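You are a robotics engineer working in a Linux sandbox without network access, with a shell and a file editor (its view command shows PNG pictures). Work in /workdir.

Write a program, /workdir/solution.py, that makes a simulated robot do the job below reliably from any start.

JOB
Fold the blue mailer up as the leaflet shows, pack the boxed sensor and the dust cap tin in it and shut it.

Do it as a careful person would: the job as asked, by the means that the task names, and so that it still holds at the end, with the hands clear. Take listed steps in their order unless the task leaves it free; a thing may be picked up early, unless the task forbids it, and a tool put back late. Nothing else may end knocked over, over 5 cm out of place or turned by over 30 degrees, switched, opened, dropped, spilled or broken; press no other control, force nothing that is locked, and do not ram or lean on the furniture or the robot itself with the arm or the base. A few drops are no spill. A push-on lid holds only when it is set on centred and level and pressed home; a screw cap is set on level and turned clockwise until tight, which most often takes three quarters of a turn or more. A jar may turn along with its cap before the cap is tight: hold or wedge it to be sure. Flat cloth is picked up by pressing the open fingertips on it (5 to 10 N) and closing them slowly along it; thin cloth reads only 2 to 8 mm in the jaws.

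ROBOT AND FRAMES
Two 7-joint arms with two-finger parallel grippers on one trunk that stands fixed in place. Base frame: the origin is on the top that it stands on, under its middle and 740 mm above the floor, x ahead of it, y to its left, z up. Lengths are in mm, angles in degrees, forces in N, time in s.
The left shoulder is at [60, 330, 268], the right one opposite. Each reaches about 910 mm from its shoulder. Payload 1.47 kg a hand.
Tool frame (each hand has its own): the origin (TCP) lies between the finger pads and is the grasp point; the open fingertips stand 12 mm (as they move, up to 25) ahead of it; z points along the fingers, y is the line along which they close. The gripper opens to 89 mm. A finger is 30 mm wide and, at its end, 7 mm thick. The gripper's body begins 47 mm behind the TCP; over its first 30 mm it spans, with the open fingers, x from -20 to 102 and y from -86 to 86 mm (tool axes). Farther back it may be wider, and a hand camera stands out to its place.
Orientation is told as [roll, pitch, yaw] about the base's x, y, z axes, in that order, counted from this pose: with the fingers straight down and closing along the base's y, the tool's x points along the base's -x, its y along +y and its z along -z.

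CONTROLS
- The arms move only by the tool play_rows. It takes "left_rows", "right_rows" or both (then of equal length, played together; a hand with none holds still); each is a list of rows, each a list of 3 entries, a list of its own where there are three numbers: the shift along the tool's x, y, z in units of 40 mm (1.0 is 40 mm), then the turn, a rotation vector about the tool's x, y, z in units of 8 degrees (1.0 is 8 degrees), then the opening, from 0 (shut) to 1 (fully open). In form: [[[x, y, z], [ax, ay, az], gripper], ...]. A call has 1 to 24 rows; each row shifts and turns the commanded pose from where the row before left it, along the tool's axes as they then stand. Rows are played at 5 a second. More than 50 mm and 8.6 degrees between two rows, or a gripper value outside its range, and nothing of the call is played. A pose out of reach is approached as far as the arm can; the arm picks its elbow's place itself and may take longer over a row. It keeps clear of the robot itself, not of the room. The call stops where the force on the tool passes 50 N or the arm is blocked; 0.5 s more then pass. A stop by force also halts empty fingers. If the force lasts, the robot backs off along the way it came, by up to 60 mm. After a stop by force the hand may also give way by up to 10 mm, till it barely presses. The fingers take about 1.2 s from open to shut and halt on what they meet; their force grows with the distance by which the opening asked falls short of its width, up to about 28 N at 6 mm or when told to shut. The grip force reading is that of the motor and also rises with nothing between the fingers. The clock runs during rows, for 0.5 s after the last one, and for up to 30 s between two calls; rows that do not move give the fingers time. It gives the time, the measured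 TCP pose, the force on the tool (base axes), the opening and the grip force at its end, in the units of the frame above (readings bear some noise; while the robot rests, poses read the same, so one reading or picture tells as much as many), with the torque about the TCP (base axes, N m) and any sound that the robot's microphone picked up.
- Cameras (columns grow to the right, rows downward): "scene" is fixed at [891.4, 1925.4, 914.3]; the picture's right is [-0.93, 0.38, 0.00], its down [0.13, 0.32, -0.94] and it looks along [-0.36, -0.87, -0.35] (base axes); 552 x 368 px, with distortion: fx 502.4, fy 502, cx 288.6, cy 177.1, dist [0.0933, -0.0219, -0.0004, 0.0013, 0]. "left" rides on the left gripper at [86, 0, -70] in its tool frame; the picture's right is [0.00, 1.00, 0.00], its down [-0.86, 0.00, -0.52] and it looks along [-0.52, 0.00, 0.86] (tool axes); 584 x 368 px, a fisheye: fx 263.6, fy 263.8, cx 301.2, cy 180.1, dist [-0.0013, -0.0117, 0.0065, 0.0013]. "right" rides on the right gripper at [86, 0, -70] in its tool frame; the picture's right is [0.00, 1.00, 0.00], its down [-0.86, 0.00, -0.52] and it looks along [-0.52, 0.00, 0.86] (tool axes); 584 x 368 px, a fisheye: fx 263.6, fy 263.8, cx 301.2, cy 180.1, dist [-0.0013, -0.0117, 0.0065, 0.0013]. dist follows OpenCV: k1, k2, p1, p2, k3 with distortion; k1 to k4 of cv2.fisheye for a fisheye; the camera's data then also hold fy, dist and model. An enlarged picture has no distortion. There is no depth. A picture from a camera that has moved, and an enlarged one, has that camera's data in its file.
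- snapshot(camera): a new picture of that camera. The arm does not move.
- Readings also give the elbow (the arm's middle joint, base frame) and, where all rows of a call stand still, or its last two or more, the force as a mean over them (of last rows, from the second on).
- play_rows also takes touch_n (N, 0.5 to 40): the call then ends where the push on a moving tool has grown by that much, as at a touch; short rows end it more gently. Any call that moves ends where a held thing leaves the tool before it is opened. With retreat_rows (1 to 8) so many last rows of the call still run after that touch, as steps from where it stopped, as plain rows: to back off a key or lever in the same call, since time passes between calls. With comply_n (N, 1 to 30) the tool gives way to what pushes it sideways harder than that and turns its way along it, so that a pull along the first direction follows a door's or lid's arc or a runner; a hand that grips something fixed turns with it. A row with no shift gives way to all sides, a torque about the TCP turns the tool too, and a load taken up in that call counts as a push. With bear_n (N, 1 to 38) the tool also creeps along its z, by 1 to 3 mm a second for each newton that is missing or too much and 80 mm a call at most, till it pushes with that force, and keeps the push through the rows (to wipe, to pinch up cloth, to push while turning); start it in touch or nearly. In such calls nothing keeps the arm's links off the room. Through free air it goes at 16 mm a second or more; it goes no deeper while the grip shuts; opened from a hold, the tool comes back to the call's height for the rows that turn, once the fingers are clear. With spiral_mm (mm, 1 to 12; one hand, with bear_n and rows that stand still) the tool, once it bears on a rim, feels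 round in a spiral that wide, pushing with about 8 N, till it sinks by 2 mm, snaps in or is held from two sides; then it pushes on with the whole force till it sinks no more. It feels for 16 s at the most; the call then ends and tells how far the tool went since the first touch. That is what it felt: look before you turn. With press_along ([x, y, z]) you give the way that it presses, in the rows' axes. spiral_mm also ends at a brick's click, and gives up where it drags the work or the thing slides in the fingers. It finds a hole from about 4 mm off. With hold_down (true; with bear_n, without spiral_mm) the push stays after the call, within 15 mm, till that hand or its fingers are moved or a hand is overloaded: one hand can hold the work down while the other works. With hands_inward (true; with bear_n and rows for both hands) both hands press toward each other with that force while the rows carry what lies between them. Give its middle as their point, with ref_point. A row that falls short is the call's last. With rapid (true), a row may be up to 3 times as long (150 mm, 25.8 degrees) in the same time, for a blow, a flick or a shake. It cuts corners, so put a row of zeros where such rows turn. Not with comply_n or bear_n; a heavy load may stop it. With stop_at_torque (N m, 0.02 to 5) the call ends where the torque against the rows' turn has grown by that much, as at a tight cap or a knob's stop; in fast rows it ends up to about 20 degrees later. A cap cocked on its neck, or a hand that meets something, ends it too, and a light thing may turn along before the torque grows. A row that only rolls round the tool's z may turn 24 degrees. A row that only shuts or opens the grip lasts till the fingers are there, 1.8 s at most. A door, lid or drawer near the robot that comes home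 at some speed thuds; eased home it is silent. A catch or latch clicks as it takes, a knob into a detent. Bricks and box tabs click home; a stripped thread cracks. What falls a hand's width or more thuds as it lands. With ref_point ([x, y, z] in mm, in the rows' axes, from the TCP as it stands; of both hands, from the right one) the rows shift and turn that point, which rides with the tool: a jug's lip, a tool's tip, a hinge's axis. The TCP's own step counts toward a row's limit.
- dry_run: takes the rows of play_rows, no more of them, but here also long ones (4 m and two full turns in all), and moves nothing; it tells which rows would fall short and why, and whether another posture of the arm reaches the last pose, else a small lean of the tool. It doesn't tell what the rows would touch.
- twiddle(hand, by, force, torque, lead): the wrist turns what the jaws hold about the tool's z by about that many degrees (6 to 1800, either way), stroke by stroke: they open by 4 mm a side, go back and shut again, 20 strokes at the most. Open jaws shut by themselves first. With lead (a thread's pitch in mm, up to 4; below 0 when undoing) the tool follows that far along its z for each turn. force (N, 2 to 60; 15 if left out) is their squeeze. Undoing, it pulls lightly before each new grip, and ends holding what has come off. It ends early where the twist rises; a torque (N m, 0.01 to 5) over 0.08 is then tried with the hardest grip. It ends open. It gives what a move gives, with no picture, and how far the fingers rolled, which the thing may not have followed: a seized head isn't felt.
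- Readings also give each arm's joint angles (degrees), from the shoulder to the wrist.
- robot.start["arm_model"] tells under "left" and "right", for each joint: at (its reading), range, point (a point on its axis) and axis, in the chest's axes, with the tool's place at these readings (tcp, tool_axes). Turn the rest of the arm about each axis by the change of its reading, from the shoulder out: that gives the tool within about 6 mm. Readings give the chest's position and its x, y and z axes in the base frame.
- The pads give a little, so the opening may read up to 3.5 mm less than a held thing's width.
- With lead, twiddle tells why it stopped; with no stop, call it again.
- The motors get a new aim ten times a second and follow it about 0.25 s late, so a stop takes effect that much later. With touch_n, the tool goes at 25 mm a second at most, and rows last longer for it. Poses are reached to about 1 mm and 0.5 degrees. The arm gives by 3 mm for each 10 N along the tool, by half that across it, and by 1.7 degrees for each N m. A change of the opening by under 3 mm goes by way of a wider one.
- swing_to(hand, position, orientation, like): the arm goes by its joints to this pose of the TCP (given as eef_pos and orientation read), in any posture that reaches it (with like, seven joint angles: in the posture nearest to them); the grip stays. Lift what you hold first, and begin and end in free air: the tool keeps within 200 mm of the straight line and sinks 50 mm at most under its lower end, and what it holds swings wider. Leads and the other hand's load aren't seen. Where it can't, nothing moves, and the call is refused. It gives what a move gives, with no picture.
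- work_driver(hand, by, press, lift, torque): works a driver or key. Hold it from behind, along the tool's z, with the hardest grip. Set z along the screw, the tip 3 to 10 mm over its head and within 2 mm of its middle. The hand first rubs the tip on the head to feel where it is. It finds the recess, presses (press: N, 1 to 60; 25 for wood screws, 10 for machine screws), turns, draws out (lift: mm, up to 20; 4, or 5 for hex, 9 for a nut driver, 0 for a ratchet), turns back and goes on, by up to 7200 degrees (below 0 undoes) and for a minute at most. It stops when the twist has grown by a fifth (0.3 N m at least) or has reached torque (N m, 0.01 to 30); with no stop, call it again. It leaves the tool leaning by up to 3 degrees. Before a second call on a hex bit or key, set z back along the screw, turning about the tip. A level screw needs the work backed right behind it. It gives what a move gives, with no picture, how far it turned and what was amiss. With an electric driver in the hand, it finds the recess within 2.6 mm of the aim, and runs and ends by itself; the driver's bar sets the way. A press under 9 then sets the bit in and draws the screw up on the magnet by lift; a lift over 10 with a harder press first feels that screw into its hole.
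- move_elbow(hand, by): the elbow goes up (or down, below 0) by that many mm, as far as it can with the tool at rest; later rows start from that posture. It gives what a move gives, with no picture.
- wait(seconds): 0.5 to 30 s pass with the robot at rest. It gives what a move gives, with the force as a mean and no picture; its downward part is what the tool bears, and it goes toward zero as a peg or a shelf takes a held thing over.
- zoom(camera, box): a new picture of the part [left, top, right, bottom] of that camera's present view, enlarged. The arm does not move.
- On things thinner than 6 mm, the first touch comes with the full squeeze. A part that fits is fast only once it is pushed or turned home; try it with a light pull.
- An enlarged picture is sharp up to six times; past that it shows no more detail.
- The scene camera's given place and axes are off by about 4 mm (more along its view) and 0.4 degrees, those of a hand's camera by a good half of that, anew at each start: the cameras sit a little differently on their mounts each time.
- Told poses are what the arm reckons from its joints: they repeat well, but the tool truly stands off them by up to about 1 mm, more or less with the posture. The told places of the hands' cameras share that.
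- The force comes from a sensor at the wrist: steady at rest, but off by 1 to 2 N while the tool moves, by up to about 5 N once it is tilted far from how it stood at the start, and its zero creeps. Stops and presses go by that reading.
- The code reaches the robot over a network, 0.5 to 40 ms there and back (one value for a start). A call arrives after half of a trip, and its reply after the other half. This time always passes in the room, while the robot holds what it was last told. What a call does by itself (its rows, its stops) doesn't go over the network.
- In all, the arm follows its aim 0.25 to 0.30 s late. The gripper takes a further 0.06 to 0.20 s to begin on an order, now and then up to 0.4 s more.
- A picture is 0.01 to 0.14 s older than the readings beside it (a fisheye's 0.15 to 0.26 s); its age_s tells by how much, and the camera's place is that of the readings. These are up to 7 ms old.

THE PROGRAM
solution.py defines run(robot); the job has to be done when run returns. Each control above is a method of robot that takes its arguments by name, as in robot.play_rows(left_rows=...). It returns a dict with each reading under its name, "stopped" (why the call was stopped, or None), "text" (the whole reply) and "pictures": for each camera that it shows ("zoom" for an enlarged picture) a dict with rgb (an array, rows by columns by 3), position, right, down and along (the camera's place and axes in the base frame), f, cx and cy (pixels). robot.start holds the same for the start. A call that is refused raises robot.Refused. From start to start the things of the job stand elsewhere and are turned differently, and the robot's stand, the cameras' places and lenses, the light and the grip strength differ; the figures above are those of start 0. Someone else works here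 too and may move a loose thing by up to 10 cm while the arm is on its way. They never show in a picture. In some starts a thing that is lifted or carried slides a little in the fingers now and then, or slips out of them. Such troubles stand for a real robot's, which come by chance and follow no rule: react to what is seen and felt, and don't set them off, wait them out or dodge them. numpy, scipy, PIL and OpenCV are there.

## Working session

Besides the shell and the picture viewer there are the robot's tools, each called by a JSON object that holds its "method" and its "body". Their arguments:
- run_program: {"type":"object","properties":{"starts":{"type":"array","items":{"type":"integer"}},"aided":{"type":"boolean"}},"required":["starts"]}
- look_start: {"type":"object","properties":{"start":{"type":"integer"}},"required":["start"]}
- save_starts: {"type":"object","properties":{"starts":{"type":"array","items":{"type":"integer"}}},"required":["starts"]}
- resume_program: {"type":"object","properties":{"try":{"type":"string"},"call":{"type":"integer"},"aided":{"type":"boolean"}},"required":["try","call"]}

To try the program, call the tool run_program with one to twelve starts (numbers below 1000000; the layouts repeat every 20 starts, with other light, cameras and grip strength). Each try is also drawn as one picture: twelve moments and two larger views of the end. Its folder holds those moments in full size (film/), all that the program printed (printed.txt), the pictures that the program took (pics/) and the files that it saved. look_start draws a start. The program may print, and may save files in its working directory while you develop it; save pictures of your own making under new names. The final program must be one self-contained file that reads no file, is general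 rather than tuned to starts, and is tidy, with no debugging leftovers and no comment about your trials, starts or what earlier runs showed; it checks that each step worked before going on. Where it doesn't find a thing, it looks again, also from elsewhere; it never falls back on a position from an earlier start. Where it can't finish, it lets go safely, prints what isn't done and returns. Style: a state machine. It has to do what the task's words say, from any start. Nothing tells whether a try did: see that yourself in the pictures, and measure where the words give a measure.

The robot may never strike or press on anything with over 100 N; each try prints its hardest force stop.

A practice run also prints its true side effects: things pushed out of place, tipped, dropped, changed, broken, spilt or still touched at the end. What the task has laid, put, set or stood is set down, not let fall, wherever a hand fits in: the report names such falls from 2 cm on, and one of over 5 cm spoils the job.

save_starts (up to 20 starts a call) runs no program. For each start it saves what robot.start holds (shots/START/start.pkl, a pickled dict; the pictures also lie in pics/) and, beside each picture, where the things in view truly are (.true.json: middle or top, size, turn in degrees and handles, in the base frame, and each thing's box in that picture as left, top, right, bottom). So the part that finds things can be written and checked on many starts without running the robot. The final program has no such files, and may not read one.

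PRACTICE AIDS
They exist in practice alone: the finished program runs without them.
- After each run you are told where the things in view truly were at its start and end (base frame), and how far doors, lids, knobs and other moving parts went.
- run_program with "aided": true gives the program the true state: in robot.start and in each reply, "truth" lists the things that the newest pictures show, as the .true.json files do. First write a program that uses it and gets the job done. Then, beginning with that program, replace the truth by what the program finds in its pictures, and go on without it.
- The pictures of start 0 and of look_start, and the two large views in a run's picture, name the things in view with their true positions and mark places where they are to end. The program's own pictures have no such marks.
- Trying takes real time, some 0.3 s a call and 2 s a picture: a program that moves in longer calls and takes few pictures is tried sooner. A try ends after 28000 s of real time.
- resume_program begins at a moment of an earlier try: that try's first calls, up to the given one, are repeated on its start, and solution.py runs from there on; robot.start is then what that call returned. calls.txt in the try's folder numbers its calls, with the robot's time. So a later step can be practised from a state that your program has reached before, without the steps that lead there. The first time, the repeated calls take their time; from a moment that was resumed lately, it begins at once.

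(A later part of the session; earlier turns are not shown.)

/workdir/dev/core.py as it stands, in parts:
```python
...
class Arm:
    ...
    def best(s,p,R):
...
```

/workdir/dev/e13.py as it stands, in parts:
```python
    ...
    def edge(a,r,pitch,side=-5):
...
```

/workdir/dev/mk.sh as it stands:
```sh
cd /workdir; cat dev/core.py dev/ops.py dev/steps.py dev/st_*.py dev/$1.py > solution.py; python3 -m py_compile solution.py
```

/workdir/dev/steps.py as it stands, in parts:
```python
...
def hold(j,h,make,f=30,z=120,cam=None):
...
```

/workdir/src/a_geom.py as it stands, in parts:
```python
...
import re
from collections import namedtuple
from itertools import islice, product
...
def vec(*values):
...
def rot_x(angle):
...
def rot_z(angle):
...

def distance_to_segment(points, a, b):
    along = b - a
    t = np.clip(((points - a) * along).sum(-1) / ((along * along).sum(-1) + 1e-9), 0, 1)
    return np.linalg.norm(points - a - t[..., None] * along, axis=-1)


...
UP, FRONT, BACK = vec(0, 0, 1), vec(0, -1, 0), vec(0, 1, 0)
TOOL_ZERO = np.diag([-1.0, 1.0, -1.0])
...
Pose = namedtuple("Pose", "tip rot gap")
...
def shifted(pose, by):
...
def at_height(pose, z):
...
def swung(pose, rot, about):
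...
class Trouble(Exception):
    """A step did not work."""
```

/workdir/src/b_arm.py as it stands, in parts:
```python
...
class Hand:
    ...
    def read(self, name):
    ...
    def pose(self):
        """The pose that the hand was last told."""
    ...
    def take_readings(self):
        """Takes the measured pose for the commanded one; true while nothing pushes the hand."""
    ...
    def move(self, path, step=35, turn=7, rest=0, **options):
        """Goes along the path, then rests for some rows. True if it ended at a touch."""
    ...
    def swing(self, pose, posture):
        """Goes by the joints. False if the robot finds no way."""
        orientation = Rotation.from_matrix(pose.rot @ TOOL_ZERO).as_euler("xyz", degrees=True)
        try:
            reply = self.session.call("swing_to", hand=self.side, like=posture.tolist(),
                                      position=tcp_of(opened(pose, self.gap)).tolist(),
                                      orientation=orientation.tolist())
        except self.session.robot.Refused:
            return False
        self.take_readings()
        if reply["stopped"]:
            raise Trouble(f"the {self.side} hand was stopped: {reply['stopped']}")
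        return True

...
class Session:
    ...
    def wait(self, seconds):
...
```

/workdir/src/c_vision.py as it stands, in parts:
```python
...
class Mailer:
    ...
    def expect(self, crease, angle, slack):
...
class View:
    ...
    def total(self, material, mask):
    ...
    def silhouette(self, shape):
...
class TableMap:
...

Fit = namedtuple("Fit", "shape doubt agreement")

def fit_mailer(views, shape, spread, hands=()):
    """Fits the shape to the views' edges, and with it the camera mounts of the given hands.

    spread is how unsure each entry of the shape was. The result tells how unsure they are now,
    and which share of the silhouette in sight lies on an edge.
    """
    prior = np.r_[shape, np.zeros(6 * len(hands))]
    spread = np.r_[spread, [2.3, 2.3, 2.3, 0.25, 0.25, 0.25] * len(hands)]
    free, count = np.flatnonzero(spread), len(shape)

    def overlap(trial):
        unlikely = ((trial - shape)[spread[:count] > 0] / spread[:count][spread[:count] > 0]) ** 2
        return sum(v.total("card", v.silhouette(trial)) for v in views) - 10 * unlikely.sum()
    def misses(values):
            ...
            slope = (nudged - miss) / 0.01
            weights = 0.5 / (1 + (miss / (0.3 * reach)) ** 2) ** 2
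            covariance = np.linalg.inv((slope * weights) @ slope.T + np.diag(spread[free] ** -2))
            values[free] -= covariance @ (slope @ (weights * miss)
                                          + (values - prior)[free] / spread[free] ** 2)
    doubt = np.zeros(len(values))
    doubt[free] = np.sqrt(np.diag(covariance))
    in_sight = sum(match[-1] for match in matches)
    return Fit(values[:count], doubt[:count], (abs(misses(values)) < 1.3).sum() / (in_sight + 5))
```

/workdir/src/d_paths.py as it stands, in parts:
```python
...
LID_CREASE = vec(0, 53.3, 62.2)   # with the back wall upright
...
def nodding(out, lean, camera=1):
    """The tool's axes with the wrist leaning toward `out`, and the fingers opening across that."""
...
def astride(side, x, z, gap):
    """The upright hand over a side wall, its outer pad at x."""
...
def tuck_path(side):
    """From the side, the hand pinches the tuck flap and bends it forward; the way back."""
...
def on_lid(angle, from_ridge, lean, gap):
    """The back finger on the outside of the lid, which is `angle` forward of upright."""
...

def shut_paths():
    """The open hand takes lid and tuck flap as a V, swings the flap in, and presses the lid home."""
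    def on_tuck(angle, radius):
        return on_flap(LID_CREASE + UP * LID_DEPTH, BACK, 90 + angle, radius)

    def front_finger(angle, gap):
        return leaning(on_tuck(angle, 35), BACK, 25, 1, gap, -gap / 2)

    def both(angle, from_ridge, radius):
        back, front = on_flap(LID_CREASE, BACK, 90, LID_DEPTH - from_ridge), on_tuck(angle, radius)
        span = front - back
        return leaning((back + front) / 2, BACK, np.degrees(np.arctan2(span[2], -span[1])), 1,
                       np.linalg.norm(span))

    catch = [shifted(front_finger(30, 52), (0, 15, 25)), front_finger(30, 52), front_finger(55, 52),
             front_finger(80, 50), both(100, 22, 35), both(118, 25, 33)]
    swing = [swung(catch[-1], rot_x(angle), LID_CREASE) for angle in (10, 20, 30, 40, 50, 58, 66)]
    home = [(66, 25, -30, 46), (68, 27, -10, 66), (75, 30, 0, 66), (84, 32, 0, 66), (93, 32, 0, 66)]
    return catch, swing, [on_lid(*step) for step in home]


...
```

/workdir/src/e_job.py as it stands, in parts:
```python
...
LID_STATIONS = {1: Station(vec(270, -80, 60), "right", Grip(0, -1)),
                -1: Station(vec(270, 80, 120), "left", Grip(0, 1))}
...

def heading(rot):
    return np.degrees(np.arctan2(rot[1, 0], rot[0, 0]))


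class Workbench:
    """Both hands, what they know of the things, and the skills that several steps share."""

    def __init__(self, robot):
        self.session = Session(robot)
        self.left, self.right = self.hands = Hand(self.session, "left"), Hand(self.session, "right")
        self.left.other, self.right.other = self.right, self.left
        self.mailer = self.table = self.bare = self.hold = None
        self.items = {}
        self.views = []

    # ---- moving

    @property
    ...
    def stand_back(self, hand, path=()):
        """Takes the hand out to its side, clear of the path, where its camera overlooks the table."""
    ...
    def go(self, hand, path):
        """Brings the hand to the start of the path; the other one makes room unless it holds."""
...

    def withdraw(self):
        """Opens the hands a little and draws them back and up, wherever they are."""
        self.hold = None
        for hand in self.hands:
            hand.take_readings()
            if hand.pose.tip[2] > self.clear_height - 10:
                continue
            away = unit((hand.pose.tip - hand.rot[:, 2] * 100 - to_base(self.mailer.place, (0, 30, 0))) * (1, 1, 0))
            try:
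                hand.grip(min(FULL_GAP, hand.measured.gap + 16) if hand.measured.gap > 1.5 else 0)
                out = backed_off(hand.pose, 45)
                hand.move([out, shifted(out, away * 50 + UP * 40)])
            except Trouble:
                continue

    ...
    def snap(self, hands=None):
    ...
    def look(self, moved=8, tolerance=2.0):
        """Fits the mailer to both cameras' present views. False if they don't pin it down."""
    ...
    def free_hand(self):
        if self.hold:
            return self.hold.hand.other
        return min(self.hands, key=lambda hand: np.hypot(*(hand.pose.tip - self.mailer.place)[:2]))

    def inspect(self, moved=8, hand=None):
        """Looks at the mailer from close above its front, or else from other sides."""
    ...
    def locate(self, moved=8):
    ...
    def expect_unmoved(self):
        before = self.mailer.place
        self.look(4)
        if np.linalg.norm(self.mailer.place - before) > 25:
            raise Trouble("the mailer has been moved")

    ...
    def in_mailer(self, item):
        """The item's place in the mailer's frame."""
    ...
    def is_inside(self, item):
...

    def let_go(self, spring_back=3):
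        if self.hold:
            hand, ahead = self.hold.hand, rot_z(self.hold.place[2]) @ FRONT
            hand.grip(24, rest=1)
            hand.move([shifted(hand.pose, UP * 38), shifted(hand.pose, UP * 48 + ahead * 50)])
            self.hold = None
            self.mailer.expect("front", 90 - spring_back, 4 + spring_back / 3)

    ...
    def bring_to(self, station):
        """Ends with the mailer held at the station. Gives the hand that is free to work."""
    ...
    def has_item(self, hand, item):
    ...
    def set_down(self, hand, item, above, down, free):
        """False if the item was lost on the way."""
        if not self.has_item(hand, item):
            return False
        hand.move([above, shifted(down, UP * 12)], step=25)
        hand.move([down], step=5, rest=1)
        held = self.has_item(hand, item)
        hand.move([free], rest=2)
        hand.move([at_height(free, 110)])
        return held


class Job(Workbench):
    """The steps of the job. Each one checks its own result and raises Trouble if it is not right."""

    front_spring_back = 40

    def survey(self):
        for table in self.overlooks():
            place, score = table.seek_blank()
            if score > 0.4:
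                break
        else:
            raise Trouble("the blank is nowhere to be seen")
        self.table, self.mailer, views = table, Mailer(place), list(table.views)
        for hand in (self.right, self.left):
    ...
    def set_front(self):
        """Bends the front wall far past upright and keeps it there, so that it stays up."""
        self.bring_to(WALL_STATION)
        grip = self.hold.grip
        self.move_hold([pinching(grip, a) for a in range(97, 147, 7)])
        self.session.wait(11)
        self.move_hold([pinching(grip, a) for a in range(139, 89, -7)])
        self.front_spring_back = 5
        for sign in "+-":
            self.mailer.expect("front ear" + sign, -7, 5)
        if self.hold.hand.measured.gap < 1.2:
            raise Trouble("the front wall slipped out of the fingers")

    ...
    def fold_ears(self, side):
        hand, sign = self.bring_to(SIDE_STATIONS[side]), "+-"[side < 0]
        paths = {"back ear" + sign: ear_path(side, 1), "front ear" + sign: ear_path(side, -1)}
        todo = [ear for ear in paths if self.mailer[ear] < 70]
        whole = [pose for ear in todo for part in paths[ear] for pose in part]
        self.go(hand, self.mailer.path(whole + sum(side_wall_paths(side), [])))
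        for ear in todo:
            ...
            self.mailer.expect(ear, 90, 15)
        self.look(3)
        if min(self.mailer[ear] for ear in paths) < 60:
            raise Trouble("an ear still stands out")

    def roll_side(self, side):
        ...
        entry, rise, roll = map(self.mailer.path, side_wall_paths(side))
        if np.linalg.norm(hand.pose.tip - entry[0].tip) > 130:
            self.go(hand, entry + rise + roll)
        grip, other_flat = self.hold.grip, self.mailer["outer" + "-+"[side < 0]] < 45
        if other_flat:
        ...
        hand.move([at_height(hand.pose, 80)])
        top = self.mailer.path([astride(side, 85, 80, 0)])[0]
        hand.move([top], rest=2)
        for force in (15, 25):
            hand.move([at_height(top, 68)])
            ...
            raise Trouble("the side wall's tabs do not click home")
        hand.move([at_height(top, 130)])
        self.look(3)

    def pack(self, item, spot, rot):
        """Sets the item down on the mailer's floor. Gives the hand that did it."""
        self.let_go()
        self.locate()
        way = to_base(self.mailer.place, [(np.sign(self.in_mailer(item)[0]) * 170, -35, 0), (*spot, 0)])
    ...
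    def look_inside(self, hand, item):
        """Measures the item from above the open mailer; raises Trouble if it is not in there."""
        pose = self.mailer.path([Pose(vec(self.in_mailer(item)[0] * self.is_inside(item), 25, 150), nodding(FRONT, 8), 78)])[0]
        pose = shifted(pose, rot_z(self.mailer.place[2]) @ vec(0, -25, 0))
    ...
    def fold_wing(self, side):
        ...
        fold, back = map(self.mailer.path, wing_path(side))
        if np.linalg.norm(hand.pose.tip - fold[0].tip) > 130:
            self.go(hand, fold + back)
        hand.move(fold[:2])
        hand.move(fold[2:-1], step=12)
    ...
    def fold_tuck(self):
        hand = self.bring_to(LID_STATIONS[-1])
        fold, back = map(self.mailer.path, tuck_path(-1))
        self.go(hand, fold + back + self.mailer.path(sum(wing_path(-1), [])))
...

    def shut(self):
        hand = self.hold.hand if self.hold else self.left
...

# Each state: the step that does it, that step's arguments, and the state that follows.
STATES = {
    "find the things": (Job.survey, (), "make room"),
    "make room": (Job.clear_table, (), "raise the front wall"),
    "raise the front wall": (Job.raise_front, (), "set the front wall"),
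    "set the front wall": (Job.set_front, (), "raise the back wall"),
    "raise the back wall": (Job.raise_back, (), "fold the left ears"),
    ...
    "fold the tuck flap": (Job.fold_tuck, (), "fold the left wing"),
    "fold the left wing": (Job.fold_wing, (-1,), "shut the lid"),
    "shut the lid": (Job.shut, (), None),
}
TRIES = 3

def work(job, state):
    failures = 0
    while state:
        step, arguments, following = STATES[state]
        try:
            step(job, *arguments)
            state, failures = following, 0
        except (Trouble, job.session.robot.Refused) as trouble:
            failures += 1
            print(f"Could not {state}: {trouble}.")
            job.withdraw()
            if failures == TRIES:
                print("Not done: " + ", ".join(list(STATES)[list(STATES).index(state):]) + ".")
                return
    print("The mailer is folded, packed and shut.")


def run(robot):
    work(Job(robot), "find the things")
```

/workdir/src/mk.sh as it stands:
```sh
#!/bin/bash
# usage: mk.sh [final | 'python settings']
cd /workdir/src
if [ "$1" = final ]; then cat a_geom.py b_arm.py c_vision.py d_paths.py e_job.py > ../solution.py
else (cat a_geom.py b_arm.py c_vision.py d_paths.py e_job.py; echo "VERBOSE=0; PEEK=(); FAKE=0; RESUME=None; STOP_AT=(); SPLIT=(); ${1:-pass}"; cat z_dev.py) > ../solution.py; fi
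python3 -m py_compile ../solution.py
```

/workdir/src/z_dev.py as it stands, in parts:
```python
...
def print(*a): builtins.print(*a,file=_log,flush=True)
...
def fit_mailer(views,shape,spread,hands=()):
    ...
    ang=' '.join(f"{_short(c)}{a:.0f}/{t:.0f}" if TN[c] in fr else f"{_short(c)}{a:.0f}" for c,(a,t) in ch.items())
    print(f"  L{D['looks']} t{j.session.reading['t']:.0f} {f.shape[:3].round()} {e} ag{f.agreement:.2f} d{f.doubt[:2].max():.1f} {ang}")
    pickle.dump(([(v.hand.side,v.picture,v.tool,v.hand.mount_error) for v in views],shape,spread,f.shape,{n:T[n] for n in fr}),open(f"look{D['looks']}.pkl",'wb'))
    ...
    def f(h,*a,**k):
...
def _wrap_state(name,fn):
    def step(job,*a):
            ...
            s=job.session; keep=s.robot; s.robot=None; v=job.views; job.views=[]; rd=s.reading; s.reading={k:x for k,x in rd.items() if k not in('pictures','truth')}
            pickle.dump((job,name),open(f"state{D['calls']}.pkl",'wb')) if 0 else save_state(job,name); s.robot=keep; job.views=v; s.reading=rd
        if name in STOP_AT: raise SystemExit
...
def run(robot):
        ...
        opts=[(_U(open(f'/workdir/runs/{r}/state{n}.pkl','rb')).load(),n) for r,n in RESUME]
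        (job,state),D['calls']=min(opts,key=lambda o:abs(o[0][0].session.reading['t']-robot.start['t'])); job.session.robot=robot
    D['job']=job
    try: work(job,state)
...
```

View /tmp/a.png

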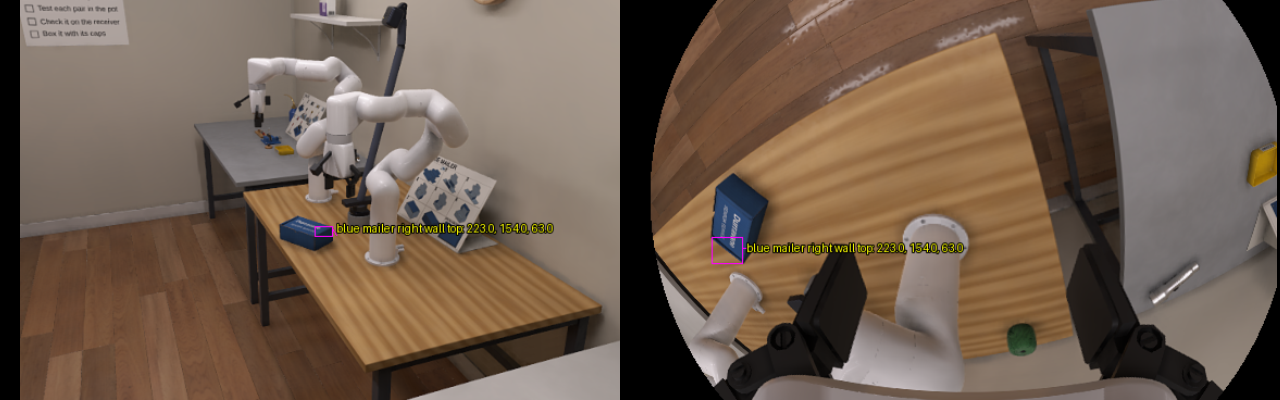

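```bash
cd /workdir/src; python3 - <<'E'
def sub(s,a,b,n=1):
    assert s.count(a)>=1,a
    assert n==0 or s.count(a)==n,(a,s.count(a))
    return s.replace(a,b)
p='a_geom.py'; s=open(p).read()
s=sub(s,'''def distance_to_segment(''','''def heading(rot):
    return np.degrees(np.arctan2(rot[1, 0], rot[0, 0]))


def roll_pitch_yaw(rot):
    yaw = heading(rot)
    rest = rot_z(-yaw) @ rot
    return np.r_[np.degrees([np.arctan2(-rest[1, 2], rest[1, 1]), np.arctan2(-rest[2, 0], rest[0, 0])]), yaw]


def distance_to_segment(''')
open(p,'w').write(s)
p='b_arm.py'; s=open(p).read()
s=sub(s,'''        orientation = Rotation.from_matrix(pose.rot @ TOOL_ZERO).as_euler("xyz", degrees=True)
''','')
s=sub(s,'orientation=orientation.tolist())','orientation=roll_pitch_yaw(pose.rot @ TOOL_ZERO).tolist())')
open(p,'w').write(s)

p='c_vision.py'; s=open(p).read()
s=sub(s,'Fit = namedtuple("Fit", "shape doubt agreement")','Fit = namedtuple("Fit", "shape doubt agreement overlap")')
s=sub(s,'''    and which share of the silhouette in sight lies on an edge.''','''    which share of the silhouette in sight lies on an edge, and how much card it covers.''')
s=sub(s,'''    return Fit(values[:count], doubt[:count], (abs(misses(values)) < 1.3).sum() / (in_sight + 5))''',
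'''    return Fit(values[:count], doubt[:count], (abs(misses(values)) < 1.3).sum() / (in_sight + 5),
               sum(view.total("card", view.silhouette(values[:count])) for view in views))''')
open(p,'w').write(s)

p='d_paths.py'; s=open(p).read()
s=sub(s,'def shut_paths():\n    """The open hand takes lid and tuck flap as a V, swings the flap in, and presses the lid home."""',
 'def shut_paths(lid):\n    """The open hand takes lid and tuck flap as a V, swings the flap in, and presses the lid home."""')
s=sub(s,'''    swing = [swung(catch[-1], rot_x(angle), LID_CREASE) for angle in (10, 20, 30, 40, 50, 58, 66)]
''','''    swing = [swung(catch[-1], rot_x(angle), LID_CREASE) for angle in range(10, 67, 8) if angle > lid]
''')
s=sub(s,'''    return catch, swing, [on_lid(*step) for step in home]''','''    return [swung(pose, rot_x(lid), LID_CREASE) for pose in catch], swing, [on_lid(*step) for step in home]''')
open(p,'w').write(s)

p='e_job.py'; s=open(p).read()
s=sub(s,'''def heading(rot):
    return np.degrees(np.arctan2(rot[1, 0], rot[0, 0]))
''','''def suffix(side):
    return "+" if side > 0 else "-"
''')
s=sub(s,'"+-"[side < 0]','suffix(side)',0); s=sub(s,'"-+"[side < 0]','suffix(-side)',0)
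s=sub(s,'''        self.views = []

''','''        self.views = []
        self.front_rest = 50

''')
s=sub(s,'''        self.hold = None
        for hand in self.hands:
            hand.take_readings()''','''        if self.hold:
            self.hold = None
            self.mailer.expect("front", self.front_rest, 15)
        for hand in self.hands:
            hand.take_readings()''')
s=sub(s,'def let_go(self, spring_back=3):','def let_go(self):')
s=sub(s,'self.mailer.expect("front", 90 - spring_back, 4 + spring_back / 3)','self.mailer.expect("front", self.front_rest, 4 + (90 - self.front_rest) / 3)')
s=sub(s,'''            if self.hold:
                self.let_go(self.front_spring_back)
''','''            self.let_go()
''')
s=sub(s,'''    front_spring_back = 40

''','')
s=sub(s,'self.front_spring_back = 5','self.front_rest = 85')
s=sub(s,'''        hand.move([down], step=5, rest=1)
        held = self.has_item(hand, item)
        hand.move([free], rest=2)''','''        hand.move([down], step=5, touch_n=8)
        held = self.has_item(hand, item)
        hand.move([at_height(free, hand.pose.tip[2])], rest=2)''')
s=sub(s,'astride(side, 85, 80, 0)','astride(side, 79, 80, 0)')
s=sub(s,'''        hand.move([at_height(top, 130)])
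        self.look(3)
''','''        hand.move([at_height(top, 130)])
        self.front_rest = 89
        self.look(3)
''')
s=sub(s,'for force in (15, 25):','for force in (18, 28):')
a=s.index('        pose = self.mailer.path([Pose(vec(self.in_mailer(item)[0] * self.is'); b=s.index('        self.look(4)\n        view = self.views')
s=s[:a]+'''        x = self.in_mailer(item)[0] if self.is_inside(item) else 0
        self.approach(hand, self.mailer.path([Pose(vec(x, 0, 150), nodding(FRONT, 8), 78)]))
'''+s[b:]
s=sub(s,'''    def withdraw(self):''','''    def approach(self, hand, path):
        """Like go, but a hand that is already near goes straight."""
        if np.linalg.norm(hand.pose.tip - path[0].tip) < 130:
            hand.move(path[:1])
        else:
            self.go(hand, path)

    def withdraw(self):''')
s=sub(s,'''        if np.linalg.norm(hand.pose.tip - fold[0].tip) > 130:
            self.go(hand, fold + back)
''','''        self.approach(hand, fold + back)
''')
s=sub(s,'''        if np.linalg.norm(hand.pose.tip - entry[0].tip) > 130:
            self.go(hand, entry + rise + roll)
''','''        self.approach(hand, entry + rise + roll)
''')
s=sub(s,'''        self.look(3)
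        if self.mailer[wing] < 70:
            raise Trouble("a wing of the lid still stands out")
''','')
a=s.index('    def shut(self):'); b=s.index('# Each state:')
s=s[:a]+'''    def check_flaps(self):
        """Gives the state that folds a flap again if that one would not go into the box."""
        hand = self.hold.hand if self.hold else self.left
        self.stand_back(hand.other)
        self.let_go()
        self.inspect(hand=hand)
        for crease, least, state in (("wing+", 85, "fold the right wing"), ("tuck", 35, "fold the tuck flap"),
                                     ("wing-", 85, "fold the left wing")):
            if self.mailer[crease] < least:
                return state
        return "shut the lid"

    def measure_lid(self):
        """Looks from both sides, and takes the position of the lid that explains the views best."""
        for hand in self.hands:
            self.stand_back(hand)
        views, fits = self.snap(), []
        for lid, tuck in ((90, 90), (72, 100), (45, 65), (20, 65), (0, 55)):
            self.mailer.expect("lid", lid, 10)
            self.mailer.expect("tuck", tuck, 10 if lid < 60 else 0)
            fits.append(fit_mailer(views, self.mailer.shape, np.r_[20, 20, 7, self.mailer.slack]))
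        self.mailer.shape = max(fits, key=lambda fit: fit.overlap).shape
        self.inspect()

    def shut(self):
        hand, lid = self.left, self.mailer["lid"]
        catch, swing, home = shut_paths(max(0, lid) if lid < 60 else 0)
        path = catch + swing if lid < 60 else [shifted(home[1], UP * 30)]
        above = at_height(path[0], self.clear_height)
        self.go(hand, self.mailer.path([above] + path + home))
        self.locate(4)
        hand.move(self.mailer.path([above] + path[:2]))
        if lid >= 60 or not hand.move(self.mailer.path(path[2:] + home[:2]), step=10, touch_n=14):
            hand.move(self.mailer.path(home[2:]), step=10, touch_n=20)
            self.session.wait(15)
        hand.move([shifted(hand.pose, UP * 10)], step=3)
        hand.move([shifted(hand.pose, UP * 120)])
        self.measure_lid()
        if self.mailer["lid"] < 86:
            raise Trouble("the lid does not stay shut")
        for hand in self.hands:
            self.stand_back(hand)


'''+s[b:]
s=sub(s,'''(Job.fold_wing, (-1,), "shut the lid"),
''','''(Job.fold_wing, (-1,), "check the flaps"),
    "check the flaps": (Job.check_flaps, (), "shut the lid"),
''')
s=sub(s,'''        hand, wing = self.bring_to(LID_STATIONS[side]), "wing" + suffix(side)
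''','''        wing = "wing" + suffix(side)
        if self.mailer[wing] >= 85:
            return
        hand = self.bring_to(LID_STATIONS[side])
''')
s=sub(s,'''        hand = self.bring_to(LID_STATIONS[-1])
        fold, back = map(self.mailer.path, tuck_path(-1))''','''        if self.mailer["tuck"] >= 35:
            return
        hand = self.bring_to(LID_STATIONS[-1])
        fold, back = map(self.mailer.path, tuck_path(-1))''')
a=s.index('def work(job, state):'); b=s.index('def run(robot):')
s=s[:a]+'''def work(job, state):
    entries = Counter()
    while state:
        entries[state] += 1
        if entries[state] > TRIES:
            job.withdraw()
            print("Not done: " + ", ".join(list(STATES)[list(STATES).index(state):]) + ".")
            return
        step, arguments, following = STATES[state]
        try:
            state = step(job, *arguments) or following
        except (Trouble, job.session.robot.Refused) as trouble:
            print(f"Could not {state}: {trouble}.")
            job.withdraw()
    print("The mailer is folded, packed and shut.")


'''+s[b:]
s=sub(s,'''            if self.mailer[crease] < least:
                return state
        return "shut the lid"
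''','''            if self.mailer[crease] < least:
                return state
        return None
''')
s=sub(s,"# Each state: the step that does it, that step's arguments, and the state that follows.","# Each state: the step that does it, that step's arguments, and the state that follows unless the\n# step names another. A state whose step is in trouble is entered again.")
open(p,'w').write(s)
p='a_geom.py'; s=open(p).read()
s=sub(s,'from collections import namedtuple','from collections import Counter, namedtuple')
open(p,'w').write(s)
p='z_dev.py'; s=open(p).read()
s=sub(s,'''ag{f.agreement:.2f} d''','''ag{f.agreement:.2f} o{f.overlap:.0f} d''')
s=sub(s,"pickle.dump((job,name),open(f\"state{D['calls']}.pkl\",'wb')) if 0 else save_state","save_state")
s=sub(s,"job.session.robot=robot\n","job.session.robot=robot; job.__dict__.setdefault('front_rest',89)\n")
open(p,'w').write(s)
E
cat ../dev/fake2.py | head -70; nproc
```

```text
# kinematic stand-in for the final-style code, with perception stubs
import sys,builtins,os,pickle,json,glob,time,traceback
import numpy as np
os.makedirs('/tmp/fk',exist_ok=True); os.chdir('/tmp/fk')
G={'__name__':'sol'}
for f in('a_geom','b_arm','c_vision','d_paths','e_job'): exec(compile(open(f'/workdir/src/{f}.py').read(),f,'exec'),G)
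globals().update({k:v for k,v in G.items() if not k.startswith('__')})
np.set_printoptions(precision=1,suppress=True,linewidth=200)
V=int(os.environ.get('V',0))
class Fake:
    class Refused(Exception): pass
    def __init__(s,n):
        s.start=pickle.load(open(f'/workdir/shots/{n}/start.pkl','rb')); s.t=0; s.tr={}
        for f in glob.glob(f'/workdir/shots/{n}/pics/*.true.json'):
            d=json.load(open(f))
            for t in (d['things'] if isinstance(d,dict) else d): s.tr[t['name']]=t
        s.arm={h:Kinematics(s.start,h) for h in('left','right')}
        s.q={h:np.array(s.start[h+'_joint angles'])[None] for h in s.arm}; s.g={h:88.8 for h in s.arm}
        s.p={h:(np.array(s.start[h+'_eef_pos']),Rotation.from_euler('xyz',s.start[h+'_orientation'],degrees=True).as_matrix()@TOOL_ZERO) for h in s.arm}; s.n=0; s.job=None; s.warns=0; s.sw=0
    def stack(s): return [f.name for f in traceback.extract_stack() if f.filename in('e_job','b_arm') and f.name not in('call','play','move','work','run')]
    def gap(s,h):
        g=s.g[h]; st=s.stack()
        if g==0 and ('pinch' in st or 'fold_tuck' in st or s.job and s.job.is_holding(getattr(s.job,h))): return 2.9
        if abs(g-40)<.01 or abs(g-38)<.01: return g+12 if ('pick' in st or 'pack' in st or 'clear_table' in st) else g
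        return g
    def reply(s,**k):
        s.n+=1; r={'t':round(s.t,1),'stopped':None,'text':'heard: click',**k}
        for h in s.arm: r.update({h+'_eef_pos':s.p[h][0].tolist(),h+'_orientation':Rotation.from_matrix(s.p[h][1]@TOOL_ZERO).as_euler('xyz',degrees=True).tolist(),h+'_force':[0,0,0],h+'_torque':[0,0,0],h+'_finger_gap':s.gap(h),h+'_joint angles':s.q[h][0].tolist(),h+'_grasp_force':0})
        return r
    def pose(s,h): p,R=s.p[h]; return Pose(p+R[:,2]*finger_length(s.g[h]),R,s.g[h])
    def play_rows(s,left_rows=None,right_rows=None,**kw):
        W={}
        for h,rows in(('left',left_rows),('right',right_rows)):
            for d,w,g in rows or []:
                assert len(rows)<=24 and np.linalg.norm(d)*40<=50.01 and np.linalg.norm(w)*8<=8.61 and 0<=g<=1,(d,w,g)
                p,R=s.p[h]; s.p[h]=p,R=p+R@np.array(d)*40,R@turn_matrix(np.array(w)*8); s.g[h]=round(g*88.8,4)
                s.q[h],ok=s.arm[h].solve(s.pose(h),s.q[h],12)
                v={'ik':0 if ok[0] else -1,'room':s.arm[h].room(s.q[h])[0]+3,'arms':gap_between(s.arm['left'].links(s.q['left'])[0,:-2],LINK_RADII[:-2],s.arm['right'].links(s.q['right'])[0],LINK_RADII)+5,'hands':hands_gap([s.pose('left')],[s.pose('right')])+22}
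                for k in v:
                    if v[k]<min(0,W.get(k,0)): W[k]=round(float(v[k]))
        s.t+=0.5+0.2*len(left_rows or right_rows)
        if W: s.warns+=1; builtins.print('  WARN call',s.n,'t',round(s.t),'left' if left_rows else 'right',W,s.stack()[-4:])
        return s.reply()
    def swing_to(s,hand,position,orientation,like):
        if os.environ.get('NOSWING'): raise s.Refused()
        s.sw+=1
        if V: builtins.print('  swing',hand,np.array(position),s.stack()[-5:-2])
        s.p[hand]=np.array(position),Rotation.from_euler('xyz',orientation,degrees=True).as_matrix()@TOOL_ZERO; s.t+=1+abs(np.array(like)-s.q[hand]).max()/40; s.q[hand]=np.array(like)[None]; return s.reply()
    def wait(s,seconds): s.t+=seconds; return s.reply()
    def snapshot(s,camera): return s.reply(pictures={camera:None})
def stubs(r):
    class V_:
        def __init__(s,hand,p): s.hand=hand
    G['View']=V_
    tp=lambda n:vec(*r.tr[n]['centre'][:2],r.tr[n]['yaw'])
    TableMap.seek_blank=lambda s:(tp('blue mailer'),1)
    TableMap.seek_item=lambda s,item:(r.job.items.get(item.name,tp(item.name) if item.name in r.tr else None),1)
    TableMap.bare=lambda s:(s.cells[...,0]<356)&(s.cells[...,1]>-400)&(s.cells[...,0]>0)
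    def fm(views,shape,spread,hands=()):
        return Fit(shape.copy(),np.zeros(len(shape)),1)
    G['fit_mailer']=fm; G['fit_item']=lambda v,i,g,f=0:(g,1)
for n in map(int,sys.argv[1:]):
    r=Fake(n); stubs(r); job=r.job=Job(r); t0=time.process_time(); builtins.print('#### start',n)
    S=G['STATES']
    if not hasattr(Job,'_w'):
        Job._w=1
        def wr(name,fn):
            def f(job,*a):
                t=time.process_time(); fn(job,*a)
                if V: builtins.print('==',name,'t',round(job.session.robot.t),'cpu',round(time.process_time()-t,1),job.mailer.place)
2
```

```bash
cd /workdir; sed -i 's/return Fit(shape.copy(),np.zeros(len(shape)),1)/return Fit(shape.copy(),np.zeros(len(shape)),1,shape[3+CREASES.index("lid")])/; s/t=time.process_time(); fn(job,\*a)$/t=time.process_time(); res=fn(job,*a)/' dev/fake2.py; sed -n 70,90p dev/fake2.py; python3 - <<'E'
s=open('/workdir/dev/fake2.py').read()
s=s.replace("job.mailer.place)\n","job.mailer.place)\n                return res\n",1)
s=s.replace("'text':'heard: click'","'text':'heard: click, click'")
open('/workdir/dev/fake2.py','w').write(s)
E
timeout 550 python3 dev/fake2.py 0 12 2>&1 | cut -c1-200 | tail -30
```

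```text
                if V: builtins.print('==',name,'t',round(job.session.robot.t),'cpu',round(time.process_time()-t,1),job.mailer.place)
            return f
        for k,(f,a,x) in list(S.items()): S[k]=(wr(k,f),a,x)
    try: work(job,'find the things')
    except Exception: traceback.print_exc()
    builtins.print('t',round(r.t),'calls',r.n,'swings',r.sw,'warns',r.warns,'cpu',round(time.process_time()-t0))
b_arm:267: UserWarning: Gimbal lock detected. Setting third angle to zero since it is not possible to uniquely determine all angles.
#### start 0
The mailer is folded, packed and shut.
t 580 calls 402 swings 13 warns 0 cpu 4
#### start 12
  WARN call 104 t 126 right {'ik': -1} ['raise_front']
The mailer is folded, packed and shut.
t 606 calls 424 swings 12 warns 1 cpu 4
```

```bash
cd /workdir/src; ./mk.sh 'pass'
```

```text
(no output)
```

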